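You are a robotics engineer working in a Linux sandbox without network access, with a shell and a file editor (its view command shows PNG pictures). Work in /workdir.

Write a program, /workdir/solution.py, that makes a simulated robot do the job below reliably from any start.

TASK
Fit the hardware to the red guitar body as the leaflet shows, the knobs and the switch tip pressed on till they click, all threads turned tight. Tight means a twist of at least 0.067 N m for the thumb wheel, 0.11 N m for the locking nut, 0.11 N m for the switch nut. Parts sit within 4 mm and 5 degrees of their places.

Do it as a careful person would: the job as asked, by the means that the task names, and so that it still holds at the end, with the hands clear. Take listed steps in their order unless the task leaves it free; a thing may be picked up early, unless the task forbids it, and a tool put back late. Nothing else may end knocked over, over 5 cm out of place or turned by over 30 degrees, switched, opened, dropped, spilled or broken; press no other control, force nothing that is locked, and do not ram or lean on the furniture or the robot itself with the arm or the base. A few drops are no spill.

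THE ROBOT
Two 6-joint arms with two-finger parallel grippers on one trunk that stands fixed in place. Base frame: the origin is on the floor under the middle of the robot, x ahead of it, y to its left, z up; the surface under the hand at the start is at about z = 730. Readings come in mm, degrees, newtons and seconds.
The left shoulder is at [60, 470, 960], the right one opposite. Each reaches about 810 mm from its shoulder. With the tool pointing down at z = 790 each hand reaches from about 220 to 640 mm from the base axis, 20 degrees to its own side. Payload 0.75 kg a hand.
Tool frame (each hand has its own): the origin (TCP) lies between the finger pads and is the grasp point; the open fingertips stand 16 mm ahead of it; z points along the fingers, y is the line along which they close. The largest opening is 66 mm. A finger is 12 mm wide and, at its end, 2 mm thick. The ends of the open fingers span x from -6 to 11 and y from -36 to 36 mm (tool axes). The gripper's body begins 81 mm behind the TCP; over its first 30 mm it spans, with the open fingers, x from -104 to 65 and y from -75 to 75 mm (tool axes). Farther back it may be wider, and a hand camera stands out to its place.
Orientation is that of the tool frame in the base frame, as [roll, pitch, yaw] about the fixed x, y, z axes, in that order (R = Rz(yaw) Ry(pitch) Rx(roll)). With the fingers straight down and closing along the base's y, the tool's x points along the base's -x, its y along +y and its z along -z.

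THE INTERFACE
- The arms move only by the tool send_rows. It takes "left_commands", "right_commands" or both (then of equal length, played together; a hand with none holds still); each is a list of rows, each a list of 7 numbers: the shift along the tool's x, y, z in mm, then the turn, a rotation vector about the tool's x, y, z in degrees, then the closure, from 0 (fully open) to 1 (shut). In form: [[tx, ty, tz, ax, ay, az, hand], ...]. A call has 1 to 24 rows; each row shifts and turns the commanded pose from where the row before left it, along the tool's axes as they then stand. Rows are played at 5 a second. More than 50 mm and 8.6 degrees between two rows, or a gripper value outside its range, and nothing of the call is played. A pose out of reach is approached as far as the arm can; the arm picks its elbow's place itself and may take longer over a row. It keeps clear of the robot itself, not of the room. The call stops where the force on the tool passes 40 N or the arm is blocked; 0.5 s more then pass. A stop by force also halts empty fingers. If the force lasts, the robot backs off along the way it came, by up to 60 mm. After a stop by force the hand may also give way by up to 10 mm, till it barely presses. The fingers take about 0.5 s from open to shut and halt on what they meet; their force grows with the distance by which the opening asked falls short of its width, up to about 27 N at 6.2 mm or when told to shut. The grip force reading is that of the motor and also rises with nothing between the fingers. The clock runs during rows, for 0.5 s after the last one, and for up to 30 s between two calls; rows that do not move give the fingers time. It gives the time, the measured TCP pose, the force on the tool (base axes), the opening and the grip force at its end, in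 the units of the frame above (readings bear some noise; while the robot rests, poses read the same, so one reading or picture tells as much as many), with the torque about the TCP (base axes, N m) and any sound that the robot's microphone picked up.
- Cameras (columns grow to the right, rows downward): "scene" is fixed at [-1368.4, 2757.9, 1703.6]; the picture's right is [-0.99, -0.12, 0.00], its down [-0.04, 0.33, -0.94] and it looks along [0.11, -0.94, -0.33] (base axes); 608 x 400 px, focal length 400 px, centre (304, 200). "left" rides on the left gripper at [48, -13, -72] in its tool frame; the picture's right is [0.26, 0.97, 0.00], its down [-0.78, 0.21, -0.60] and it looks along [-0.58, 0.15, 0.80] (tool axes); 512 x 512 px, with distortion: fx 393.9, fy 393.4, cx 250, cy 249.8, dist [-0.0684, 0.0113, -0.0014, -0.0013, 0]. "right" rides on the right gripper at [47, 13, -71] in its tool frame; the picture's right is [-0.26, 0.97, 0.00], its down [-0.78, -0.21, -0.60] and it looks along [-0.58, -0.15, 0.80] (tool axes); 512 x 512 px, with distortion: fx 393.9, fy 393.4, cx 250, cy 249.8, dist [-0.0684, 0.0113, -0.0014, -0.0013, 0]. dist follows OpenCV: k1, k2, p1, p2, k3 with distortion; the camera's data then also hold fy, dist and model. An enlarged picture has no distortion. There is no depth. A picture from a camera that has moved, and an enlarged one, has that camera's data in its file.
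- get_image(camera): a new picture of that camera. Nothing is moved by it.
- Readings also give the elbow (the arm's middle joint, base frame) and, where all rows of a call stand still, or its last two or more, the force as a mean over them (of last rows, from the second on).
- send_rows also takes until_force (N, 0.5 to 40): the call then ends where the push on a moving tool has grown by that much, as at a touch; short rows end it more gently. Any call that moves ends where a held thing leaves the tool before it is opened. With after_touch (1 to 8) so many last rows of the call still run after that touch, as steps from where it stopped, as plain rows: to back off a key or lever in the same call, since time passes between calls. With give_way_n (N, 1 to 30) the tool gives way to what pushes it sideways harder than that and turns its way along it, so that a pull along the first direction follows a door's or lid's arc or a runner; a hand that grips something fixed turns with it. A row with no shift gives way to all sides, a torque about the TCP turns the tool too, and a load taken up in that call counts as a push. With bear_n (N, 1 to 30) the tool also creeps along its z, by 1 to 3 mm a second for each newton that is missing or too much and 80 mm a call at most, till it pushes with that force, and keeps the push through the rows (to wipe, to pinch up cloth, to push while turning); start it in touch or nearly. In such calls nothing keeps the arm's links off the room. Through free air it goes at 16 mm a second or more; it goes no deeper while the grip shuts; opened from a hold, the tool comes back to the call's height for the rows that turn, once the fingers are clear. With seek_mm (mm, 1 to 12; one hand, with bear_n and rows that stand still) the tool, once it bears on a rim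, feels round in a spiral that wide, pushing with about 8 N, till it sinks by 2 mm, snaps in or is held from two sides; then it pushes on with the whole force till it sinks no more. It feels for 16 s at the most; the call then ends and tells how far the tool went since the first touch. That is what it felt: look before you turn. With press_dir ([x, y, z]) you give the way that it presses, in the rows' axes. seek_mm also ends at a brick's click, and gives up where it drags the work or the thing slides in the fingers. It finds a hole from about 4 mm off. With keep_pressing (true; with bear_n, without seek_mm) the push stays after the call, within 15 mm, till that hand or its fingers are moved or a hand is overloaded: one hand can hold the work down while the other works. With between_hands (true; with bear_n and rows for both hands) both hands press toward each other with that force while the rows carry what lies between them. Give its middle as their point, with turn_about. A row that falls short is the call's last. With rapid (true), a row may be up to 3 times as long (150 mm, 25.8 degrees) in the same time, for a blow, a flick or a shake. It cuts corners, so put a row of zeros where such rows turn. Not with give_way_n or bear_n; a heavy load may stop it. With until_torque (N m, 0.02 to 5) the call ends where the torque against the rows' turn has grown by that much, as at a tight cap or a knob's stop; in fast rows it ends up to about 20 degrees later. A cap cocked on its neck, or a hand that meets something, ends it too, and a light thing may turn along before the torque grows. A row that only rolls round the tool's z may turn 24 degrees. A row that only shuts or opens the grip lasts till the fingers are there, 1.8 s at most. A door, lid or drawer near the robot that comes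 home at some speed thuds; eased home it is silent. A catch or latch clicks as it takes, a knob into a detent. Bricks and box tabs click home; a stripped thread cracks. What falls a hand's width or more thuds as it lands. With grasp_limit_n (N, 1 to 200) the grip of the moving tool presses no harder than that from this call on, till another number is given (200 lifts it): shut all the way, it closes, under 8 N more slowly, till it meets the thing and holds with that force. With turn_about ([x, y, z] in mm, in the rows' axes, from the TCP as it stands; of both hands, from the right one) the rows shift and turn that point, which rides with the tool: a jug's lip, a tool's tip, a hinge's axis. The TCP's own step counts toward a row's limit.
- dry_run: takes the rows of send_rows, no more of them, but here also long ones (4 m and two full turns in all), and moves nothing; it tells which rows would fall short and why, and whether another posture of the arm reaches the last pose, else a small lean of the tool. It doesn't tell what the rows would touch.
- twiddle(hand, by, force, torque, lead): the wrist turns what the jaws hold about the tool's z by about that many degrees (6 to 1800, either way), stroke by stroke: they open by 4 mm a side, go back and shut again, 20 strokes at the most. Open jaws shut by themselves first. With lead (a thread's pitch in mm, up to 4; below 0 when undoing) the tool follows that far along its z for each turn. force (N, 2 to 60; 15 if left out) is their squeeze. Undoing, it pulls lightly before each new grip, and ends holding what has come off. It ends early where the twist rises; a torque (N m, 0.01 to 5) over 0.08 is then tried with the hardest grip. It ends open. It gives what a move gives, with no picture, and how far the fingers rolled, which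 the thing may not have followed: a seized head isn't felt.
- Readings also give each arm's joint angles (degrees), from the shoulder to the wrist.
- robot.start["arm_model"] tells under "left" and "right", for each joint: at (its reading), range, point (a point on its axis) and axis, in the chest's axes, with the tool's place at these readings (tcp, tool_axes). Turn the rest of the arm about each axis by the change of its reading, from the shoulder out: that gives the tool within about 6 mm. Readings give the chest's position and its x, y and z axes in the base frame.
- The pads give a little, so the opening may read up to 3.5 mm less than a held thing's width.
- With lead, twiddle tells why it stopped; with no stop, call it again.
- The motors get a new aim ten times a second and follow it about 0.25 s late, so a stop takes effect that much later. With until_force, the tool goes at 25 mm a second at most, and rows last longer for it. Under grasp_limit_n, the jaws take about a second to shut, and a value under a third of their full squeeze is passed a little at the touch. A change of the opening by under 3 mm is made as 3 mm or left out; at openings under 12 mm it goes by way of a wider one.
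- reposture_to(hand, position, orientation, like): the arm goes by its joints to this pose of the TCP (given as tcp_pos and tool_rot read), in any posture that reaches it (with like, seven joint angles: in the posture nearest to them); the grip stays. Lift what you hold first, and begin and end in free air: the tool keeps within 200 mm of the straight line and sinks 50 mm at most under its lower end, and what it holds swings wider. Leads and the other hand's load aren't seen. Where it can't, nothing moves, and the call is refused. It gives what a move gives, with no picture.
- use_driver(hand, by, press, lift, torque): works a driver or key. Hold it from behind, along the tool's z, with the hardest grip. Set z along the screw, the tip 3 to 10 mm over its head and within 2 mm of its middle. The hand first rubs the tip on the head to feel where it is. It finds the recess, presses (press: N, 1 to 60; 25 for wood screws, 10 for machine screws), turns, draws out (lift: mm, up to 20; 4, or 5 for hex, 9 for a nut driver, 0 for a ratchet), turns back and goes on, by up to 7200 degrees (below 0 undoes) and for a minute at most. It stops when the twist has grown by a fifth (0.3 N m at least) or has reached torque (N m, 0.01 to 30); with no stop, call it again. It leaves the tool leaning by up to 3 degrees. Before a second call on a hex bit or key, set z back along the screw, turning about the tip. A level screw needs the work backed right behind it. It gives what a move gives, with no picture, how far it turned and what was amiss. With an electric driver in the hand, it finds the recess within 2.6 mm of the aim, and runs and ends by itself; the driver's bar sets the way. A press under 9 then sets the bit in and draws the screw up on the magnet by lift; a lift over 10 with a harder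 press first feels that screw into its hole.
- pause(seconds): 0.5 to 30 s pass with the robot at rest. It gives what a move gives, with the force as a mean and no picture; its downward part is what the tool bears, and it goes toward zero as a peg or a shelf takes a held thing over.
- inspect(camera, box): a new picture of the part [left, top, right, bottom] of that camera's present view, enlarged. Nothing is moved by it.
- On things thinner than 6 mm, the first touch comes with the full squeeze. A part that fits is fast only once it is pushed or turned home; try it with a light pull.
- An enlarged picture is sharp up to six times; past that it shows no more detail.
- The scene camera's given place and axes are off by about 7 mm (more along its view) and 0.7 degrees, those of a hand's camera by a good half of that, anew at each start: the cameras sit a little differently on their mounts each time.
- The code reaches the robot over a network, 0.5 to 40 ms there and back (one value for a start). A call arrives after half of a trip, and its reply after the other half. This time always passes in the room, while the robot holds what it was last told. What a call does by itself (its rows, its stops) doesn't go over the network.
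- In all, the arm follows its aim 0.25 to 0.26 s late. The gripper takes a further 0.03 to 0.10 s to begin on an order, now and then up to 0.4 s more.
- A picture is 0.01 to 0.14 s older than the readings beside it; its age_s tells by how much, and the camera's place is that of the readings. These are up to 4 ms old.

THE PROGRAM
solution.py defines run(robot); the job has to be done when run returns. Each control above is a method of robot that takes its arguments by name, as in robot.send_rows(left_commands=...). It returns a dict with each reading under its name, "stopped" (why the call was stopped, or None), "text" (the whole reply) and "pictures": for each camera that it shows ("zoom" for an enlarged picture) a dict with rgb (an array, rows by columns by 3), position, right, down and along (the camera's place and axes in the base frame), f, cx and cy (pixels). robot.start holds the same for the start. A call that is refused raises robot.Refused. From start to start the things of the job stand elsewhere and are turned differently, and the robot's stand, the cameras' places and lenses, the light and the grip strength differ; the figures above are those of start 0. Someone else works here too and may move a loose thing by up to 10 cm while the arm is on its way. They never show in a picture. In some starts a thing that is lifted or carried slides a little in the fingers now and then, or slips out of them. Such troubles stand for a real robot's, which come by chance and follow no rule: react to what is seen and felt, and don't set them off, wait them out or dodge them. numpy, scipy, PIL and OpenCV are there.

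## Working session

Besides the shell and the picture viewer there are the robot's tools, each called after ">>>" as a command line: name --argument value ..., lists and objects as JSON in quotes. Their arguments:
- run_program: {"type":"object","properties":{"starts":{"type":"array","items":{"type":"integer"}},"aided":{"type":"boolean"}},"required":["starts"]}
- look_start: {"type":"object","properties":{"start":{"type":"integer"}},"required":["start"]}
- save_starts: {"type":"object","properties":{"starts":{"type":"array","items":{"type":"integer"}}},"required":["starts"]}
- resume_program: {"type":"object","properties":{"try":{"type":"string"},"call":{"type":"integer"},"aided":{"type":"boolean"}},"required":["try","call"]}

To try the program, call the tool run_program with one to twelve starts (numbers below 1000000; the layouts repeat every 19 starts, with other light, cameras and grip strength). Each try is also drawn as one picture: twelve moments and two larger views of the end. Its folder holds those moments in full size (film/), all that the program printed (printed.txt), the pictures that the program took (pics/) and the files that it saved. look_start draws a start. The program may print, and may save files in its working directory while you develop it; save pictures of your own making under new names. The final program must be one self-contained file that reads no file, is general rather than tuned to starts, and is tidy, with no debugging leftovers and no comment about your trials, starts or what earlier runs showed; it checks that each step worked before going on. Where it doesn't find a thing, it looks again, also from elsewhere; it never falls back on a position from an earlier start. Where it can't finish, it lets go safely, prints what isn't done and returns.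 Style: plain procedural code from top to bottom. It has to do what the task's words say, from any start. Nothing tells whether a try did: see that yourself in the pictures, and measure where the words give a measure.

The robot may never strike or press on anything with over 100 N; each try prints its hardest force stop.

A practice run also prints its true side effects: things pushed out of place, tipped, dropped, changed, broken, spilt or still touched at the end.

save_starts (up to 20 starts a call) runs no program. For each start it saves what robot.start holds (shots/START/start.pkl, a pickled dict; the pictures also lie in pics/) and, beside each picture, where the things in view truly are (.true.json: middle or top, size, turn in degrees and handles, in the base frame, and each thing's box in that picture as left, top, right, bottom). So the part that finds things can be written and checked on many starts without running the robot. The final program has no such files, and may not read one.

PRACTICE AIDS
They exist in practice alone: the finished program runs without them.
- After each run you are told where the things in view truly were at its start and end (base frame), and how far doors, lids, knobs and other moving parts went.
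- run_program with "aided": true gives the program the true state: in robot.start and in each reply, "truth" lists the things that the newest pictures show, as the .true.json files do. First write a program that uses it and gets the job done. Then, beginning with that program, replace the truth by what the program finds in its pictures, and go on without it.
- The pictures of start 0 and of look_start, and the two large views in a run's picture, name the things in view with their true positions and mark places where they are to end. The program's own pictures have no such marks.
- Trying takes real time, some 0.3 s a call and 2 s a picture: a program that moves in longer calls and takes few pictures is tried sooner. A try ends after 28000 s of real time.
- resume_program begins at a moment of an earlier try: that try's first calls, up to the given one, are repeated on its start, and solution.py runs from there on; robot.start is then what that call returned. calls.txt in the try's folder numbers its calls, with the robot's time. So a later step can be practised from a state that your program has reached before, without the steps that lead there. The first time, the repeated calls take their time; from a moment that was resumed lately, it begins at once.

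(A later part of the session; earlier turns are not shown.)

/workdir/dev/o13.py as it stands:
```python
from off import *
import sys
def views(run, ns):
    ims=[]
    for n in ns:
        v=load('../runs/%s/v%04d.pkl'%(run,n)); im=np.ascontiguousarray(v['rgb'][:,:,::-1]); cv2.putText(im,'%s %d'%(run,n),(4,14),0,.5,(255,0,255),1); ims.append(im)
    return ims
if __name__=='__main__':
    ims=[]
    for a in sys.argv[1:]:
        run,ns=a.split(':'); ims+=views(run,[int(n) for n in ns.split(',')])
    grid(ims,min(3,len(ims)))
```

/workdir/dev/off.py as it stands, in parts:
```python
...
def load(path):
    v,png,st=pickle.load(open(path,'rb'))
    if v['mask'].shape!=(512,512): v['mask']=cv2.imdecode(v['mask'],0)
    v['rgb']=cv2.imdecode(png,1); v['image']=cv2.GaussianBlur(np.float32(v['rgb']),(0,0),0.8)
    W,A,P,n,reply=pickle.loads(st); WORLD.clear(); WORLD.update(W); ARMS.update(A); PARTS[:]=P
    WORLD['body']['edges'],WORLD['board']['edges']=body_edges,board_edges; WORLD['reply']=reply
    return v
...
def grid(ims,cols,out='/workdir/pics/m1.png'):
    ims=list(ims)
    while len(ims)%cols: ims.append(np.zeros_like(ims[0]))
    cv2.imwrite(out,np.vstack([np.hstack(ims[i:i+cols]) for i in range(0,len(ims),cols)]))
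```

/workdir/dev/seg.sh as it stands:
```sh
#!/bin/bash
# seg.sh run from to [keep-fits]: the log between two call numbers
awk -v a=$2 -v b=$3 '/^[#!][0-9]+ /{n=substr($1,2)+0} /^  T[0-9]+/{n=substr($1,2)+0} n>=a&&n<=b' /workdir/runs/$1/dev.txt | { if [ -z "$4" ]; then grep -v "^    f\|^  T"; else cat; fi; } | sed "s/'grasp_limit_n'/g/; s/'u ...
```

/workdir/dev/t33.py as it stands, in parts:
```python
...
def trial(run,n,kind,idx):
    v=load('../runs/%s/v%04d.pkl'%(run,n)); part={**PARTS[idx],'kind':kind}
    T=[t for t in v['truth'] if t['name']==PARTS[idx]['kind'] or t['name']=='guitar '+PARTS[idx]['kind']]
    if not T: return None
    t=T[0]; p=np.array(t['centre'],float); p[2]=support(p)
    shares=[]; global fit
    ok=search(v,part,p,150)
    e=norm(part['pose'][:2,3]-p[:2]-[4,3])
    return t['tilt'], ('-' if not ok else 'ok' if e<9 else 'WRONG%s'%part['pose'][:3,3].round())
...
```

>>> run_program --starts '[100,101,102,103,104,105,106,107,108,109,114,118]'

```text
start 100: the program ran to its end; ended at 1749 s after 1173 calls; force stops 0; side effects: none; picture: runs/066_start100/film.png
truly, at the start (base frame, mm): open-coil pickup middle [412.0, 260.0, 742.0], turned -89.0 degrees; pickup ring middle [603.0, -355.0, 749.0], turned -95.0 degrees; covered pickup middle [499.0, 361.0, 742.0], turned -88.0 degrees; pickup ring middle [594.0, -455.0, 749.0], turned -95.0 degrees; guitar bridge middle [676.0, 246.0, 736.0], turned -94.0 degrees; tailpiece middle [705.0, 339.0, 737.0], turned -115.0 degrees; switch washer middle [515.0, -327.0, 748.0], turned -95.0 degrees; thumb wheel middle [456.0, -309.0, 749.0], turned -95.0 degrees; locking nut middle [447.0, -420.0, 746.0], turned -95.0 degrees; thumb wheel middle [451.0, -364.0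, 749.0], turned -95.0 degrees; locking nut middle [442.0, -476.0, 746.0], turned -95.0 degrees; volume knob middle [396.0, -304.0, 747.0], turned -95.0 degrees; volume knob middle [387.0, -415.0, 747.0], turned -95.0 degrees; tone knob middle [392.0, -359.0, 747.0], turned -95.0 degrees; tone knob middle [382.0, -471.0, 747.0], turned -95.0 degrees; switch nut middle [509.0, -397.0, 751.0], turned -95.0 degrees
truly, at the end (base frame, mm): covered pickup middle [389.0, -187.0, 777.0], turned -79.0 degrees; pickup ring middle [388.0, -188.0, 782.0], turned -79.0 degrees; tailpiece middle [352.0, -9.0, 790.0], turned -80.0 degrees; locking nut middle [392.0, -2.0, 801.0], turned -86.0 degrees; valve middle [453.0, 475.0, 779.0], turned -90.0 degrees; valve holder middle [453.0, 475.0, 739.0], turned -90.0 degrees; parts board middle [505.0, -404.0, 740.0], turned -93.0 degrees; guitar body middle [368.0, -90.0, 769.0], turned -79.0 degrees; scrap tray middle [583.0, 460.0, 746.0], turned -90.0 degrees; valve cage middle [486.0, 690.0, 855.0], turned -90.0 degrees
All parts are fitted.

start 101: the program ran to its end; ended at 1672 s after 1151 calls; force stops 0; side effects: none; picture: runs/066_start101/film.png
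truly, at the start (base frame, mm): open-coil pickup middle [498.0, 245.0, 742.0], turned -79.0 degrees; pickup ring middle [635.0, -379.0, 749.0], turned -84.0 degrees; covered pickup middle [496.0, 328.0, 742.0], turned -98.0 degrees; pickup ring middle [645.0, -479.0, 749.0], turned -84.0 degrees; guitar bridge middle [676.0, 243.0, 736.0], turned -70.0 degrees; tailpiece middle [690.0, 343.0, 737.0], turned -123.0 degrees; switch washer middle [544.0, -369.0, 748.0], turned -84.0 degrees; thumb wheel middle [483.0, -361.0, 749.0], turned -84.0 degrees; locking nut middle [494.0, -472.0, 746.0], turned -84.0 degrees; thumb wheel middle [488.0, -416.0, 749.0], turned -84.0 degrees; locking nut middle [500.0, -528.0, 746.0], turned -84.0 degrees; volume knob middle [423.0, -367.0, 747.0], turned -84.0 degrees; volume knob middle [434.0, -478.0, 747.0], turned -84.0 degrees; tone knob middle [429.0, -422.0, 747.0], turned -84.0 degrees; tone knob middle [440.0, -534.0, 747.0], turned -84.0 degrees; switch nut middle [551.0, -438.0, 751.0], turned -84.0 degrees
truly, at the end (base frame, mm): covered pickup middle [381.0, -193.0, 777.0], turned -79.0 degrees; pickup ring middle [380.0, -194.0, 782.0], turned -79.0 degrees; tailpiece middle [345.0, -14.0, 790.0], turned -80.0 degrees; locking nut middle [385.0, -6.0, 800.0], turned -40.0 degrees; valve middle [453.0, 475.0, 779.0], turned -90.0 degrees; valve holder middle [453.0, 475.0, 739.0], turned -90.0 degrees; guitar body middle [361.0, -95.0, 769.0], turned -79.0 degrees; parts board middle [547.0, -438.0, 740.0], turned -84.0 degrees; scrap tray middle [583.0, 460.0, 746.0], turned -90.0 degrees; burnt valve middle [486.0, 644.0, 833.0], turned -90.0 degrees; valve cage middle [486.0, 690.0, 855.0], turned -90.0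 degrees; valve middle [486.0, 702.0, 833.0], turned -90.0 degrees
All parts are fitted.

start 102: the program ran to its end; ended at 1767 s after 1203 calls; force stops 0; side effects: none; picture: runs/066_start102/film.png
truly, at the start (base frame, mm): open-coil pickup middle [415.0, 256.0, 742.0], turned -75.0 degrees; pickup ring middle [642.0, -364.0, 749.0], turned -81.0 degrees; covered pickup middle [390.0, 346.0, 742.0], turned -59.0 degrees; pickup ring middle [658.0, -462.0, 749.0], turned -81.0 degrees; guitar bridge middle [522.0, 258.0, 736.0], turned -66.0 degrees; tailpiece middle [715.0, 299.0, 737.0], turned -101.0 degrees; switch washer middle [550.0, -359.0, 748.0], turned -81.0 degrees; thumb wheel middle [488.0, -355.0, 749.0], turned -81.0 degrees; locking nut middle [507.0, -465.0, 746.0], turned -81.0 degrees; thumb wheel middle [497.0, -410.0, 749.0], turned -81.0 degrees; locking nut middle [516.0, -520.0, 746.0], turned -81.0 degrees; volume knob middle [429.0, -365.0, 747.0], turned -81.0 degrees; volume knob middle [447.0, -475.0, 747.0], turned -81.0 degrees; tone knob middle [438.0, -420.0, 747.0], turned -81.0 degrees; tone knob middle [456.0, -530.0, 747.0], turned -81.0 degrees; switch nut middle [561.0, -428.0, 751.0], turned -81.0 degrees
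truly, at the end (base frame, mm): covered pickup middle [389.0, -182.0, 777.0], turned -78.0 degrees; pickup ring middle [388.0, -182.0, 782.0], turned -78.0 degrees; tailpiece middle [352.0, -5.0, 790.0], turned -79.0 degrees; locking nut middle [392.0, 4.0, 801.0], turned -63.0 degrees; valve middle [453.0, 475.0, 779.0], turned -90.0 degrees; valve holder middle [453.0, 475.0, 739.0], turned -90.0 degrees; guitar body middle [368.0, -85.0, 769.0], turned -78.0 degrees; parts board middle [558.0, -428.0, 740.0], turned -80.0 degrees; scrap tray middle [583.0, 460.0, 746.0], turned -90.0 degrees; valve cage middle [486.0, 690.0, 855.0], turned -90.0 degrees
All parts are fitted.

start 103: the program ran to its end; ended at 1526 s after 899 calls; force stops 0; side effects: none; picture: runs/066_start103/film.png
truly, at the start (base frame, mm): open-coil pickup middle [498.0, 273.0, 742.0], turned -93.0 degrees; pickup ring middle [663.0, -393.0, 749.0], turned -99.0 degrees; covered pickup middle [377.0, 324.0, 742.0], turned -81.0 degrees; pickup ring middle [648.0, -492.0, 749.0], turned -99.0 degrees; tailpiece middle [597.0, 335.0, 737.0], turned -84.0 degrees; switch washer middle [577.0, -359.0, 748.0], turned -99.0 degrees; thumb wheel middle [520.0, -336.0, 749.0], turned -99.0 degrees; locking nut middle [503.0, -447.0, 746.0], turned -99.0 degrees; thumb wheel middle [512.0, -391.0, 749.0], turned -99.0 degrees; locking nut middle [494.0, -502.0, 746.0], turned -99.0 degrees; volume knob middle [461.0, -327.0, 747.0], turned -99.0 degrees; volume knob middle [444.0, -437.0, 747.0], turned -99.0 degrees; tone knob middle [452.0, -382.0, 747.0], turned -99.0 degrees; tone knob middle [435.0, -493.0, 747.0], turned -99.0 degrees; switch nut middle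 [567.0, -428.0, 751.0], turned -99.0 degrees; switch tip middle [557.0, -493.0, 749.0], turned -99.0 degrees
truly, at the end (base frame, mm): open-coil pickup middle [368.0, -27.0, 805.0], turned -80.0 degrees; pickup ring middle [663.0, -393.0, 749.0], turned -99.0 degrees; covered pickup middle [377.0, 324.0, 742.0], turned -81.0 degrees; pickup ring middle [648.0, -491.0, 749.0], turned -99.0 degrees; guitar bridge middle [357.0, -54.0, 794.0], turned -81.0 degrees; tailpiece middle [350.0, -7.0, 790.0], turned -81.0 degrees; switch washer middle [577.0, -359.0, 748.0], turned -99.0 degrees; locking nut middle [390.0, -1.0, 801.0], turned -67.0 degrees; locking nut middle [309.0, -15.0, 799.0], turned -46.0 degrees; volume knob middle [461.0, -327.0, 747.0], turned -99.0 degrees; volume knob middle [443.0, -438.0, 747.0], turned -99.0 degrees; tone knob middle [452.0, -382.0, 747.0], turned -99.0 degrees; tone knob middle [435.0, -493.0, 747.0], turned -99.0 degrees; switch nut middle [566.0, -428.0, 751.0], turned -99.0 degrees; switch tip middle [556.0, -493.0, 749.0], turned -99.0 degrees; valve middle [453.0, 475.0, 779.0], turned -90.0 degrees
Not done: open-coil pickup, covered pickup, switch washer, pickup ring, pickup ring, switch nut, volume knob, volume knob, tone knob, tone knob, switch tip

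start 104: the program ran to its end; ended at 1259 s after 849 calls; force stops 1, the hardest at 40 N; side effects: none; picture: runs/066_start104/film.png
truly, at the start (base frame, mm): open-coil pickup middle [501.0, 291.0, 742.0], turned -77.0 degrees; pickup ring middle [582.0, -377.0, 749.0], turned -82.0 degrees; covered pickup middle [378.0, 318.0, 742.0], turned -96.0 degrees; pickup ring middle [596.0, -476.0, 749.0], turned -82.0 degrees; guitar bridge middle [596.0, 237.0, 736.0], turned -94.0 degrees; tailpiece middle [581.0, 348.0, 737.0], turned -89.0 degrees; switch washer middle [490.0, -370.0, 748.0], turned -82.0 degrees; thumb wheel middle [428.0, -365.0, 749.0], turned -82.0 degrees; locking nut middle [445.0, -476.0, 746.0], turned -82.0 degrees; thumb wheel middle [437.0, -420.0, 749.0], turned -82.0 degrees; locking nut middle [453.0, -531.0, 746.0], turned -82.0 degrees; volume knob middle [369.0, -374.0, 747.0], turned -82.0 degrees; volume knob middle [385.0, -484.0, 747.0], turned -82.0 degrees; tone knob middle [377.0, -429.0, 747.0], turned -82.0 degrees; tone knob middle [393.0, -540.0, 747.0], turned -82.0 degrees; switch nut middle [500.0, -440.0, 751.0], turned -82.0 degrees
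truly, at the end (base frame, mm): covered pickup middle [390.0, -193.0, 777.0], turned -78.0 degrees; pickup ring middle [413.0, -156.0, 790.0], turned -80.0 degrees; tailpiece middle [351.0, -15.0, 790.0], turned -78.0 degrees; locking nut middle [391.0, -7.0, 801.0], turned -66.0 degrees; volume knob middle [369.0, -374.0, 747.0], turned -82.0 degrees; volume knob middle [385.0, -485.0, 747.0], turned -82.0 degrees; tone knob middle [377.0, -429.0, 747.0], turned -82.0 degrees; switch nut middle [500.0, -440.0, 751.0], turned -82.0 degrees; switch tip middle [509.0, -504.0, 749.0], turned -82.0 degrees; valve middle [453.0, 475.0, 779.0], turned -90.0 degrees; valve holder middle [453.0, 475.0, 739.0], turned -90.0 degrees; parts board middle [500.0, -440.0, 740.0], turned -82.0 degrees; guitar body middle [368.0, -96.0, 769.0], turned -78.0 degrees; scrap tray middle [583.0, 460.0, 746.0], turned -90.0 degrees; valve cage middle [486.0, 690.0, 855.0], turned -90.0 degrees
Not done: pickup ring, switch nut, volume knob, volume knob, tone knob, tone knob, switch tip

start 105: the program ran to its end; ended at 1671 s after 1156 calls; force stops 0; side effects: none; picture: runs/066_start105/film.png
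truly, at the start (base frame, mm): open-coil pickup middle [502.0, 289.0, 742.0], turned -89.0 degrees; pickup ring middle [575.0, -371.0, 749.0], turned -98.0 degrees; covered pickup middle [469.0, 348.0, 742.0], turned -88.0 degrees; pickup ring middle [561.0, -470.0, 749.0], turned -98.0 degrees; guitar bridge middle [617.0, 255.0, 736.0], turned -84.0 degrees; tailpiece middle [648.0, 328.0, 737.0], turned -74.0 degrees; switch washer middle [489.0, -338.0, 748.0], turned -98.0 degrees; thumb wheel middle [431.0, -316.0, 749.0], turned -98.0 degrees; locking nut middle [416.0, -427.0, 746.0], turned -98.0 degrees; thumb wheel middle [424.0, -371.0, 749.0], turned -98.0 degrees; locking nut middle [408.0, -482.0, 746.0], turned -98.0 degrees; volume knob middle [372.0, -307.0, 747.0], turned -98.0 degrees; volume knob middle [356.0, -418.0, 747.0], turned -98.0 degrees; tone knob middle [364.0, -363.0, 747.0], turned -98.0 degrees; tone knob middle [348.0, -474.0, 747.0], turned -98.0 degrees; switch nut middle [479.0, -407.0, 751.0], turned -98.0 degrees
truly, at the end (base frame, mm): covered pickup middle [383.0, -186.0, 777.0], turned -78.0 degrees; pickup ring middle [384.0, -186.0, 782.0], turned -78.0 degrees; tailpiece middle [344.0, -8.0, 790.0], turned -78.0 degrees; locking nut middle [384.0, 0.0, 800.0], turned -59.0 degrees; valve middle [453.0, 475.0, 779.0], turned -90.0 degrees; parts board middle [478.0, -411.0, 740.0], turned -97.0 degrees; valve holder middle [453.0, 475.0, 739.0], turned -90.0 degrees; guitar body middle [361.0, -89.0, 769.0], turned -78.0 degrees; scrap tray middle [583.0, 460.0, 746.0], turned -90.0 degrees; valve cage middle [486.0, 690.0, 855.0], turned -90.0 degrees
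All parts are fitted.

start 106: the program ran to its end; ended at 1308 s after 861 calls; force stops 0; side effects: none; picture: runs/066_start106/film.png
truly, at the start (base frame, mm): open-coil pickup middle [475.0, 265.0, 742.0], turned -84.0 degrees; pickup ring middle [622.0, -417.0, 749.0], turned -108.0 degrees; covered pickup middle [420.0, 343.0, 742.0], turned -123.0 degrees; pickup ring middle [592.0, -512.0, 749.0], turned -108.0 degrees; tailpiece middle [539.0, 341.0, 737.0], turned -87.0 degrees; switch washer middle [542.0, -370.0, 748.0], turned -108.0 degrees; thumb wheel middle [489.0, -339.0, 749.0], turned -108.0 degrees; locking nut middle [456.0, -446.0, 746.0], turned -108.0 degrees; thumb wheel middle [472.0, -392.0, 749.0], turned -108.0 degrees; locking nut middle [439.0, -499.0, 746.0], turned -108.0 degrees; volume knob middle [432.0, -321.0, 747.0], turned -108.0 degrees; volume knob middle [398.0, -428.0, 747.0], turned -108.0 degrees; tone knob middle [415.0, -374.0, 747.0], turned -108.0 degrees; tone knob middle [382.0, -481.0, 747.0], turned -108.0 degrees; switch nut middle [521.0, -437.0, 751.0], turned -108.0 degrees; switch tip middle [502.0, -499.0, 749.0], turned -108.0 degrees
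truly, at the end (base frame, mm): open-coil pickup middle [363.0, -96.0, 777.0], turned -81.0 degrees; pickup ring middle [579.0, -327.0, 740.0], turned -144.0 degrees; covered pickup middle [378.0, -186.0, 777.0], turned -81.0 degrees; pickup ring middle [364.0, -96.0, 782.0], turned -82.0 degrees; guitar bridge middle [356.0, -52.0, 794.0], turned -81.0 degrees; tailpiece middle [350.0, -6.0, 790.0], turned -81.0 degrees; switch washer middle [293.0, -174.0, 778.0], turned -67.0 degrees; locking nut middle [390.0, 0.0, 801.0], turned -72.0 degrees; volume knob middle [431.0, -322.0, 747.0], turned -107.0 degrees; volume knob middle [398.0, -429.0, 747.0], turned -107.0 degrees; tone knob middle [414.0, -375.0, 747.0], turned -107.0 degrees; tone knob middle [381.0, -482.0, 747.0], turned -107.0 degrees; switch nut middle [521.0, -438.0, 751.0], turned -107.0 degrees; switch tip middle [501.0, -500.0, 749.0], turned -107.0 degrees; valve middle [453.0, 475.0, 779.0], turned -90.0 degrees; valve holder middle [453.0, 475.0, 739.0], turned -90.0 degrees
Not done: pickup ring, switch nut, volume knob, volume knob, tone knob, tone knob, switch tip

start 107: the program ran to its end; ended at 1670 s after 1157 calls; force stops 0; side effects: none; picture: runs/066_start107/film.png
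truly, at the start (base frame, mm): open-coil pickup middle [476.0, 263.0, 742.0], turned -88.0 degrees; pickup ring middle [575.0, -355.0, 749.0], turned -80.0 degrees; covered pickup middle [500.0, 342.0, 742.0], turned -69.0 degrees; pickup ring middle [593.0, -453.0, 749.0], turned -80.0 degrees; guitar bridge middle [655.0, 254.0, 736.0], turned -93.0 degrees; tailpiece middle [701.0, 319.0, 737.0], turned -120.0 degrees; switch washer middle [483.0, -351.0, 748.0], turned -80.0 degrees; thumb wheel middle [422.0, -348.0, 749.0], turned -80.0 degrees; locking nut middle [441.0, -458.0, 746.0], turned -80.0 degrees; thumb wheel middle [431.0, -403.0, 749.0], turned -80.0 degrees; locking nut middle [451.0, -513.0, 746.0], turned -80.0 degrees; volume knob middle [363.0, -358.0, 747.0], turned -80.0 degrees; volume knob middle [382.0, -468.0, 747.0], turned -80.0 degrees; tone knob middle [372.0, -413.0, 747.0], turned -80.0 degrees; tone knob middle [392.0, -523.0, 747.0], turned -80.0 degrees; switch nut middle [495.0, -420.0, 751.0], turned -80.0 degrees
truly, at the end (base frame, mm): covered pickup middle [387.0, -189.0, 777.0], turned -79.0 degrees; pickup ring middle [387.0, -190.0, 782.0], turned -79.0 degrees; tailpiece middle [353.0, -10.0, 790.0], turned -79.0 degrees; locking nut middle [392.0, -3.0, 801.0], turned -42.0 degrees; valve middle [453.0, 475.0, 779.0], turned -90.0 degrees; parts board middle [492.0, -420.0, 740.0], turned -80.0 degrees; valve holder middle [453.0, 475.0, 739.0], turned -90.0 degrees; guitar body middle [367.0, -92.0, 769.0], turned -79.0 degrees; scrap tray middle [583.0, 460.0, 746.0], turned -90.0 degrees; valve cage middle [486.0, 690.0, 855.0], turned -90.0 degrees
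All parts are fitted.

start 108: the program ran to its end; ended at 1667 s after 1162 calls; force stops 0; side effects: none; picture: runs/066_start108/film.png
truly, at the start (base frame, mm): open-coil pickup middle [466.0, 252.0, 742.0], turned -96.0 degrees; pickup ring middle [615.0, -369.0, 749.0], turned -81.0 degrees; covered pickup middle [408.0, 334.0, 742.0], turned -103.0 degrees; pickup ring middle [630.0, -467.0, 749.0], turned -81.0 degrees; guitar bridge middle [655.0, 259.0, 736.0], turned -80.0 degrees; tailpiece middle [574.0, 332.0, 737.0], turned -118.0 degrees; switch washer middle [523.0, -363.0, 748.0], turned -81.0 degrees; thumb wheel middle [461.0, -359.0, 749.0], turned -81.0 degrees; locking nut middle [479.0, -469.0, 746.0], turned -81.0 degrees; thumb wheel middle [470.0, -414.0, 749.0], turned -81.0 degrees; locking nut middle [488.0, -525.0, 746.0], turned -81.0 degrees; volume knob middle [402.0, -368.0, 747.0], turned -81.0 degrees; volume knob middle [420.0, -479.0, 747.0], turned -81.0 degrees; tone knob middle [411.0, -424.0, 747.0], turned -81.0 degrees; tone knob middle [428.0, -534.0, 747.0], turned -81.0 degrees; switch nut middle [534.0, -432.0, 751.0], turned -81.0 degrees
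truly, at the end (base frame, mm): covered pickup middle [387.0, -190.0, 777.0], turned -79.0 degrees; pickup ring middle [386.0, -191.0, 782.0], turned -79.0 degrees; tailpiece middle [353.0, -11.0, 790.0], turned -80.0 degrees; locking nut middle [393.0, -3.0, 801.0], turned -64.0 degrees; valve middle [453.0, 475.0, 779.0], turned -90.0 degrees; valve holder middle [453.0, 475.0, 739.0], turned -90.0 degrees; parts board middle [531.0, -432.0, 740.0], turned -81.0 degrees; guitar body middle [368.0, -92.0, 769.0], turned -79.0 degrees; scrap tray middle [583.0, 460.0, 746.0], turned -90.0 degrees; burnt valve middle [486.0, 644.0, 833.0], turned -90.0 degrees; valve cage middle [486.0, 690.0, 855.0], turned -90.0 degrees
All parts are fitted.

start 109: the program ran to its end; ended at 1710 s after 1173 calls; force stops 2, the hardest at 43 N; side effects: none; picture: runs/066_start109/film.png
truly, at the start (base frame, mm): open-coil pickup middle [506.0, 263.0, 742.0], turned -91.0 degrees; pickup ring middle [665.0, -342.0, 749.0], turned -87.0 degrees; covered pickup middle [475.0, 334.0, 742.0], turned -107.0 degrees; pickup ring middle [670.0, -442.0, 749.0], turned -87.0 degrees; guitar bridge middle [642.0, 250.0, 736.0], turned -88.0 degrees; switch washer middle [574.0, -327.0, 748.0], turned -87.0 degrees; thumb wheel middle [513.0, -317.0, 749.0], turned -87.0 degrees; locking nut middle [519.0, -429.0, 746.0], turned -87.0 degrees; thumb wheel middle [516.0, -373.0, 749.0], turned -87.0 degrees; locking nut middle [523.0, -485.0, 746.0], turned -87.0 degrees; volume knob middle [453.0, -321.0, 747.0], turned -87.0 degrees; volume knob middle [460.0, -432.0, 747.0], turned -87.0 degrees; tone knob middle [456.0, -376.0, 747.0], turned -87.0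 degrees; tone knob middle [463.0, -488.0, 747.0], turned -87.0 degrees; switch nut middle [578.0, -397.0, 751.0], turned -87.0 degrees; switch tip middle [581.0, -462.0, 749.0], turned -87.0 degrees
truly, at the end (base frame, mm): covered pickup middle [417.0, -174.0, 778.0], turned -69.0 degrees; pickup ring middle [417.0, -174.0, 783.0], turned -69.0 degrees; tailpiece middle [353.0, -3.0, 790.0], turned -69.0 degrees; switch washer middle [333.0, -180.0, 779.0], turned -56.0 degrees; locking nut middle [391.0, 11.0, 801.0], turned -46.0 degrees; valve middle [453.0, 475.0, 779.0], turned -90.0 degrees; valve holder middle [453.0, 475.0, 739.0], turned -90.0 degrees; guitar body middle [382.0, -81.0, 770.0], turned -69.0 degrees; parts board middle [573.0, -398.0, 740.0], turned -87.0 degrees; scrap tray middle [583.0, 460.0, 746.0], turned -90.0 degrees; valve cage middle [486.0, 690.0, 855.0], turned -90.0 degrees
All parts are fitted.

start 114: the program ran to its end; ended at 1729 s after 1182 calls; force stops 0; side effects: none; picture: runs/066_start114/film.png
truly, at the start (base frame, mm): open-coil pickup middle [470.0, 300.0, 742.0], turned -76.0 degrees; pickup ring middle [571.0, -372.0, 749.0], turned -79.0 degrees; covered pickup middle [360.0, 238.0, 742.0], turned -64.0 degrees; pickup ring middle [590.0, -470.0, 749.0], turned -79.0 degrees; tailpiece middle [742.0, 251.0, 737.0], turned -118.0 degrees; switch washer middle [479.0, -370.0, 748.0], turned -79.0 degrees; thumb wheel middle [417.0, -367.0, 749.0], turned -79.0 degrees; locking nut middle [438.0, -477.0, 746.0], turned -79.0 degrees; thumb wheel middle [428.0, -422.0, 749.0], turned -79.0 degrees; locking nut middle [449.0, -532.0, 746.0], turned -79.0 degrees; volume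 knob middle [358.0, -379.0, 747.0], turned -79.0 degrees; volume knob middle [380.0, -489.0, 747.0], turned -79.0 degrees; tone knob middle [369.0, -434.0, 747.0], turned -79.0 degrees; switch nut middle [492.0, -438.0, 751.0], turned -79.0 degrees; switch tip middle [504.0, -502.0, 749.0], turned -79.0 degrees; guitar body middle [557.0, -30.0, 770.0], turned -90.0 degrees
truly, at the end (base frame, mm): covered pickup middle [370.0, -189.0, 777.0], turned -82.0 degrees; pickup ring middle [369.0, -189.0, 782.0], turned -82.0 degrees; tailpiece middle [345.0, -9.0, 786.0], turned 98.0 degrees; locking nut middle [384.0, -3.0, 800.0], turned -38.0 degrees; valve middle [453.0, 475.0, 779.0], turned -90.0 degrees; valve holder middle [453.0, 475.0, 739.0], turned -90.0 degrees; parts board middle [491.0, -438.0, 740.0], turned -79.0 degrees; guitar body middle [355.0, -90.0, 769.0], turned -82.0 degrees; scrap tray middle [583.0, 460.0, 746.0], turned -90.0 degrees; burnt valve middle [486.0, 644.0, 833.0], turned -90.0 degrees; valve cage middle [486.0, 690.0, 855.0], turned -90.0 degrees; valve middle [486.0, 702.0, 833.0], turned -90.0 degrees
All parts are fitted.

start 118: the program ran to its end; ended at 1632 s after 1129 calls; force stops 0; side effects: none; picture: runs/066_start118/film.png
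truly, at the start (base frame, mm): open-coil pickup middle [418.0, 263.0, 742.0], turned -75.0 degrees; pickup ring middle [621.0, -431.0, 749.0], turned -114.0 degrees; covered pickup middle [460.0, 329.0, 742.0], turned -87.0 degrees; pickup ring middle [581.0, -523.0, 749.0], turned -114.0 degrees; switch washer middle [546.0, -377.0, 748.0], turned -114.0 degrees; thumb wheel middle [497.0, -340.0, 749.0], turned -114.0 degrees; locking nut middle [452.0, -443.0, 746.0], turned -114.0 degrees; thumb wheel middle [475.0, -391.0, 749.0], turned -114.0 degrees; locking nut middle [430.0, -494.0, 746.0], turned -114.0 degrees; volume knob middle [442.0, -316.0, 747.0], turned -114.0 degrees; volume knob middle [397.0, -419.0, 747.0], turned -114.0 degrees; tone knob middle [420.0, -367.0, 747.0], turned -114.0 degrees; tone knob middle [375.0, -470.0, 747.0], turned -114.0 degrees; switch nut middle [518.0, -441.0, 751.0], turned -114.0 degrees; switch tip middle [492.0, -501.0, 749.0], turned -114.0 degrees; thumb nut middle [514.0, 602.0, 895.0], turned -90.0 degrees
truly, at the end (base frame, mm): covered pickup middle [388.0, -185.0, 777.0], turned -78.0 degrees; pickup ring middle [388.0, -185.0, 782.0], turned -78.0 degrees; tailpiece middle [351.0, -7.0, 790.0], turned -79.0 degrees; locking nut middle [390.0, 1.0, 801.0], turned -97.0 degrees; valve middle [453.0, 475.0, 779.0], turned -90.0 degrees; valve holder middle [453.0, 475.0, 739.0], turned -90.0 degrees; parts board middle [516.0, -442.0, 740.0], turned -113.0 degrees; guitar body middle [366.0, -88.0, 769.0], turned -78.0 degrees; scrap tray middle [583.0, 460.0, 746.0], turned -90.0 degrees; burnt valve middle [486.0, 644.0, 833.0], turned -90.0 degrees; valve cage middle [486.0, 690.0, 855.0],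 turned -90.0 degrees
All parts are fitted.
```

```bash
cd /workdir/dev; python3 summ.py 066 2>&1 | cut -c1-700; python3 t25.py 066 | cut -c1-170; cat sg.sh
```

```text
066_start100  
066_start101  
066_start102 2:brg[pick-280] 7:cpu[SLIP<thud>755 put_down-755] 9:ring[SLIP861 seat-862 find+864] 
066_start103 6:opu FAIL[SLIP620 pick-621 SLIP654 seat-654 find-664 find-674 pick-680 find-691 find-701 pick-714 find-724 find-734 pick-740 find-751 pick-764 find-774 +13] 
066_start104 6:opu[F637 again+641] 7:cpu[SLIP731 pick-732] 10:ring FAIL[SLIP<thud>838 seat-838 find-848 set_upright-848] 
066_start105  
066_start106 6:opu[SLIP652 pick-653] 9:ring[SLIP<thud>808 seat-808 find+814] 10:ring FAIL[pick-848 again+850 find-860 set_upright-860] 
066_start107 3:tail[SLIP367 pick-368 SLIP404 seat-404] 6:opu[SLIP688 pick-689] 
066_start108  
066_start109 2:brg[pick-272 R279 again+309] 6:opu[F663 again+667 F676 again+680] 
066_start114 3:tail[SLIP330 put_down-330 find-340 find-374] 
066_start118  
066_start102
     i6@718 slide [1.2 0.  3.8] [-1. -0.]
     i7@755 SLIP row 7 last [ 2.42 -0.08 31.47] -> 
     i9@854 slide [-0.   0.   3.2] [-1.  0.]
     i9@861 SLIP row 2 last [ 3.26  0.04 22.06] -> 
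066_start103
     i6@620 SLIP row 7 last None -> 
     i6@654 SLIP row 8 last [ 3.85 -0.16 32.04] -> 
066_start104
     i7@731 SLIP row 8 last None -> 
     i10@838 SLIP row 16 last [ 2.08  0.13 18.57] -> 
066_start106
     i6@652 SLIP row 8 last None -> 
     i9@808 SLIP row 7 last [ 3.1   0.06 17.13] -> 
066_start107
     i3@367 SLIP row 8 last None -> 
     i3@404 SLIP row 5 last [ 4.16  0.   18.33] -> 
     i6@688 SLIP row 8 last None -> 
     i7@757 slide [ 0.4 -0.1  3.6] [-0.  0.]
066_start108
     i7@756 slide [1.7 0.2 4.5] [-1. -0.]
066_start114
     i3@330 SLIP row 6 last [-8.65 -0.37 28.42] -> 
     i3@394 slide [-4.4 -0.4  2.8] [-1. -0.]
     i3@418 slide [ 1.   2.  -6.3] [3. 0.]
     i6@727 slide [0.  0.  2.5] [-0.  0.]
066_start118
     i3@361 slide [0.3 0.1 4.5] [1. 0.]
     i5@538 slide [0.2 0.  2.2] [-0. -0.]
     i10@836 slide [0.  0.  3.4] [-0.  0.]
#!/bin/bash
# sg.sh run from to [fits per view]: compact log with truth and the first fits
W=140 ./seg.sh $1 $2 $3 1 | awk -v k=${4:-2} '/^ f/{c++; if(c>k) next} !/^ f/{c=0} {print}' | sed 's/the commanded pose is now.*//; s/ calls [0-9-]* t=.*//' | cut -c1-${W:-105}
```

```bash
cd /workdir/dev; rm -f ../pics/m1.png; ls ../runs/066_start103/v06[5-9]* ../runs/066_start104/v08[34]* ../runs/066_start106/v08[0-6]* ../runs/066_start114/v03[2-9]* ../runs/066_start114/v04[0-3]* | sed 's/.*start//; s/.pkl//' | tr '\n' ' '; python3 o13.py 066_start103:656,658,666,676 066_start104:840,842,844,846 066_start106:810,812,852,854
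```

```text
103/v0653 103/v0656 103/v0658 103/v0660 103/v0662 103/v0664 103/v0666 103/v0668 103/v0670 103/v0672 103/v0674 103/v0676 103/v0679 103/v0683 103/v0685 103/v0687 103/v0689 103/v0691 103/v0693 103/v0695 103/v0697 103/v0699 104/v0833 104/v0837 104/v0840 104/v0842 104/v0844 104/v0846 104/v0848 106/v0801 106/v0803 106/v0807 106/v0810 106/v0812 106/v0814 106/v0816 106/v0818 106/v0820 106/v0824 106/v0826 106/v0828 106/v0840 106/v0845 106/v0847 106/v0850 106/v0852 106/v0854 106/v0856 106/v0858 106/v0860 114/v0320 114/v0325 114/v0329 114/v0332 114/v0334 114/v0336 114/v0338 114/v0340 114/v0342 114/v0344 114/v0346 114/v0350 114/v0354 114/v0356 114/v0366 114/v0368 114/v0370 114/v0372 114/v0374 114/v0376 114/v0379 114/v0381 114/v0383 114/v0387 114/v0391 114/v0394 114/v0406 114/v0409 114/v0411 114/v0414 114/v0418 114/v0420 114/v0429 114/v0431 114/v0433 114/v0437 114/v0439 
```

View /workdir/pics/m1.png

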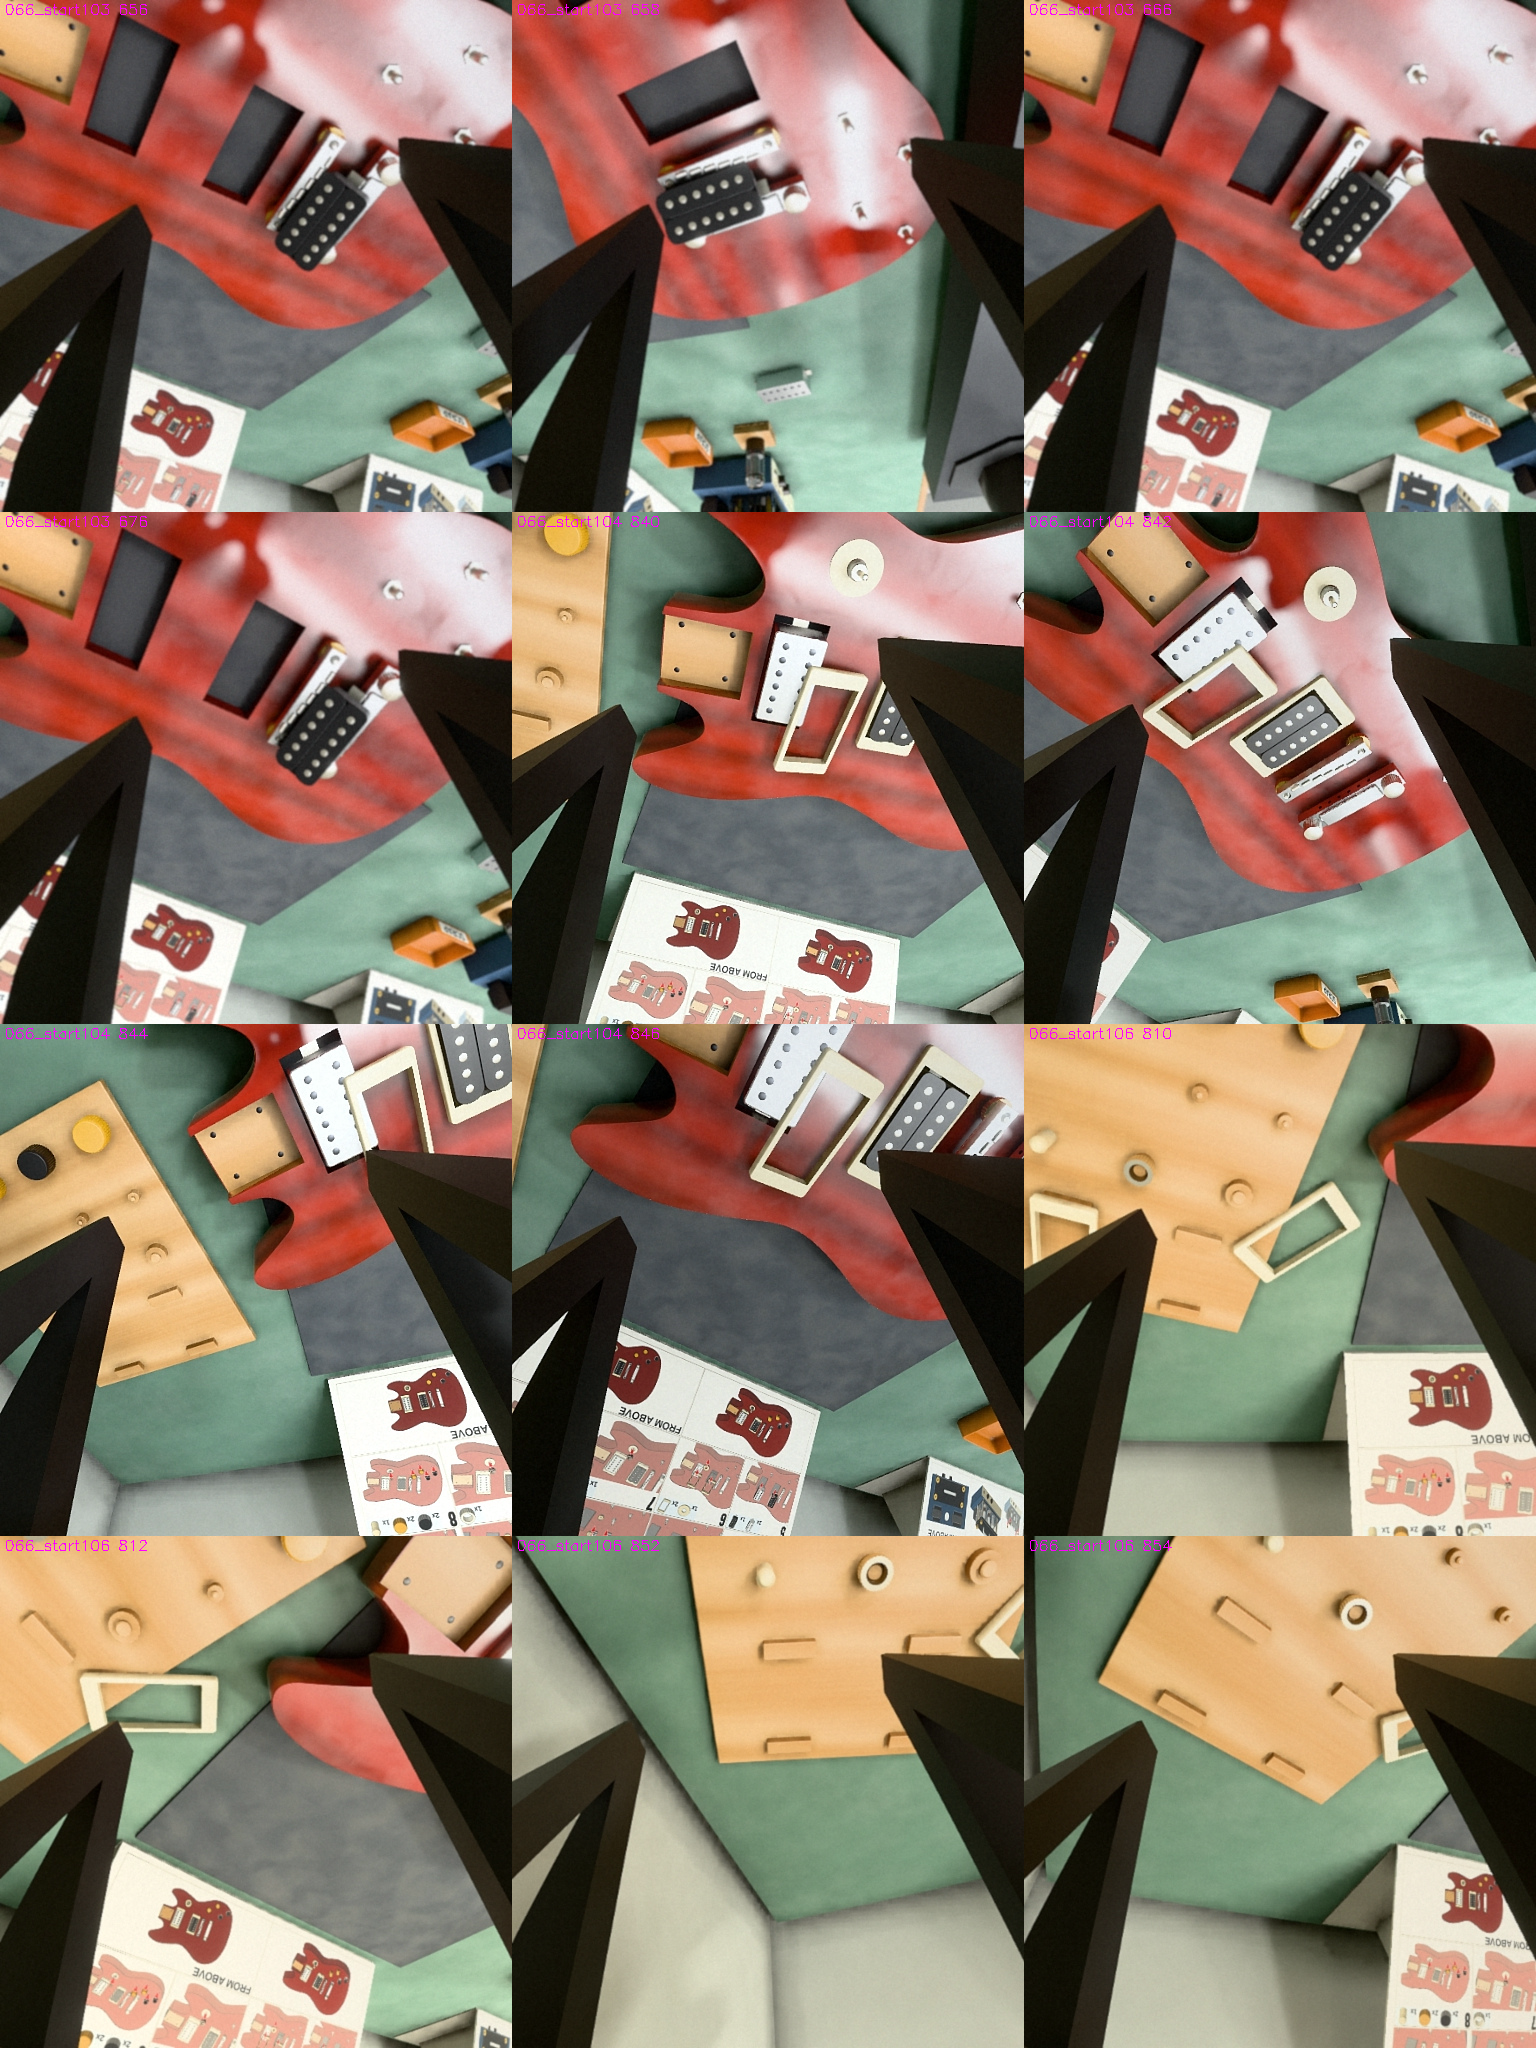

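```bash
cd /workdir/dev; rm -f ../pics/m1.png; ./sg.sh 066_start114 329 440 1 | grep -v "settle\|^#" | cut -c1-120 | head -70; python3 - <<'E'
from off import *
ims=[]
for run,ns in (('066_start114',(320,329,332,350,354,376,379,383,391,406,411,429)),):
  for n in ns:
    v=load('../runs/%s/v%04d.pkl'%(run,n)); im=cv2.resize(np.ascontiguousarray(v['rgb'][:,:,::-1]),(400,400),interpolation=cv2.INTER_AREA); cv2.putText(im,str(n),(4,14),0,.5,(255,0,255),1); ims.append(im)
grid(ims,4)
E
```

```text
 T329
 f0329 tailpiece 79 0.81 [-0.08 -2.14 -0.6 2.87 0.32 -0.01] [745.68 253.69 761.22] -28.4
 in tool [-8.65 -0.37 28.42] [-32.01 -0.05 -47.53]
= pick left tailpiece -> True
!330 521s l [715.9 257.1 857.0] F[-13.0 3.7 -0.6] o0.0/20.1 row 6 (left hand): the held thing left the to
= put_down left tailpiece -> False
 T332
 f0332 body 0 0.00 [-0. -0. -0. 0. 0. -0.] [358.53 -50.8 778.46] 7.8
 T334
 f0334 body 0 0.00 [-0. -0. -0. 0. 0. -0.] [358.53 -50.8 778.46] 7.8
 T336
 f0336 body 0 0.00 [-0. -0. -0. 0. 0. -0.] [358.53 -50.8 778.46] 7.8
 T338
 f0338 body 0 0.00 [-0. -0. -0. 0. 0. -0.] [358.53 -50.8 778.46] 7.8
 T340
 f0340 body 0 0.00 [-0. -0. -0. 0. 0. -0.] [358.53 -50.8 778.46] 7.8
= find_part tailpiece -> False
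 T342
 f0342 body 0 0.00 [-0. -0. -0. 0. 0. -0.] [358.53 -50.8 778.46] 7.8
= find_part tipped tailpiece -> True
 T344
 f0344 <l 46 1.00 [ 0. -0. 0.14 0.23 0.28 0. ] [696.62 280.88 730.36] -14.6
 T346
 f0346 <l 81 0.90 [0.01 0.06 0.14 3.67 0.6 0. ] [700.33 280.54 730.36] -14.4
 T350
 f0350 <l 77 0.94 [ 0.01 0.05 0.01 0.41 -0.09 0. ] [700.7 280.35 730.36] -14.4
 T354
 f0354 <l 60 0.90 [ 0.04 0.85 0.05 0.91 -1.3 0. ] [701.83 278.48 764.03] -14.2
 in tool [ 7.57 -1.3 25.67] [-24.73 0.09 -51.69]
= pick left tipped tailpiece -> True
 T356
 f0356 <l 60 0.93 [-0.01 -0.69 -0.12 -1.25 0.03 -0. ] [346.68 74.82 811.1 ] -52.3
 in tool [ 8.71 -1.28 25.11] [-24.11 0.1 -51.98]
 f0356 body 36 0.94 [-0. -0.08 0.11 0.51 0.72 1.42] [358.91 -50.02 779.89] 7.9
 over [ 5.22 71.45 6.49] [ 0.03 -0.12 57.3 ]
 down [ 5.12 72.13 -0.38] [ 0.02 -0.13 57.3 ]
= put_down left tipped tailpiece -> True
 T366
 f0366 body 296 0.92 [-0.08 0.04 -0.16 -0.45 -0.33 0. ] [358.53 -50.41 778.47] 7.7
 T368
 f0368 body 149 0.79 [ 0.01 -0.03 -0.15 -0.38 -0.56 0.22] [358.23 -51.01 778.67] 7.6
 T370
 f0370 body 255 0.91 [-0.12 0.07 0.08 0.55 0.59 0.05] [358.7 -50.35 778.52] 7.7
 T372
 f0372 body 54 0.96 [ 0.11 -0.04 0.12 0.06 -0.27 -0.66] [358.81 -50.61 777.81] 7.8
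 T374
 f0374 body 419 0.96 [-0.08 0.01 -0.09 0.03 0.49 0.36] [358.75 -50.12 778.83] 7.7
= find_part tailpiece -> False
 T376
 f0376 body 296 0.92 [-0.11 0.03 0.05 -0.15 -0.36 0.13] [358.66 -50.49 778.59] 7.7
= find_part tipped tailpiece -> True
 T379
 f0379 <l 82 0.87 [-0. -0.03 -0.25 0.57 -0.02 0. ] [343.12 72.51 777.9 ] -52.7
= top_side left tipped tailpiece -> -1
 T381
 f0381 <l 57 0.91 [-0. -0. 0.17 -0.57 0.27 -0. ] [343.26 72.74 778.11] -52.6
 T383
 f0383 <l 61 0.82 [ 0. -0.01 0.01 1.05 0.05 0. ] [343.94 71.94 778.11] -52.6
 T387
 f0387 <l 63 0.90 [-0. -0.02 0.08 0.04 -0.07 -0. ] [343.9 71.86 778.11] -52.5
 T391
 f0391 <l 58 0.78 [ 0.07 -1.42 -1.34 -1.21 -1.19 0.01] [340.94 72.97 809.91] -53.7
 in tool [ 6.12 -1.42 21.36] [ 0.5 0.03 -57.3 ]
= pick left tipped tailpiece -> True
 T394
 f0394 <l 60 0.83 [ 0.01 3.77 1.41 2.91 -0.58 -0.01] [352.65 57.56 822.67] -6.5
 in tool [ 1.68 -1.86 24.18] [ -0.85 -0.03 -57.29]
 f0394 body 152 0.91 [-0.04 -0.03 0.21 1.37 0.54 1.35] [359.92 -49.78 779.84] 8.0
 over [ 5.33 65.79 11.76] [ 8.64 39.61 40.49]
 down [ 5.22 66.15 5.22] [ 8.58 39.66 40.46]
```

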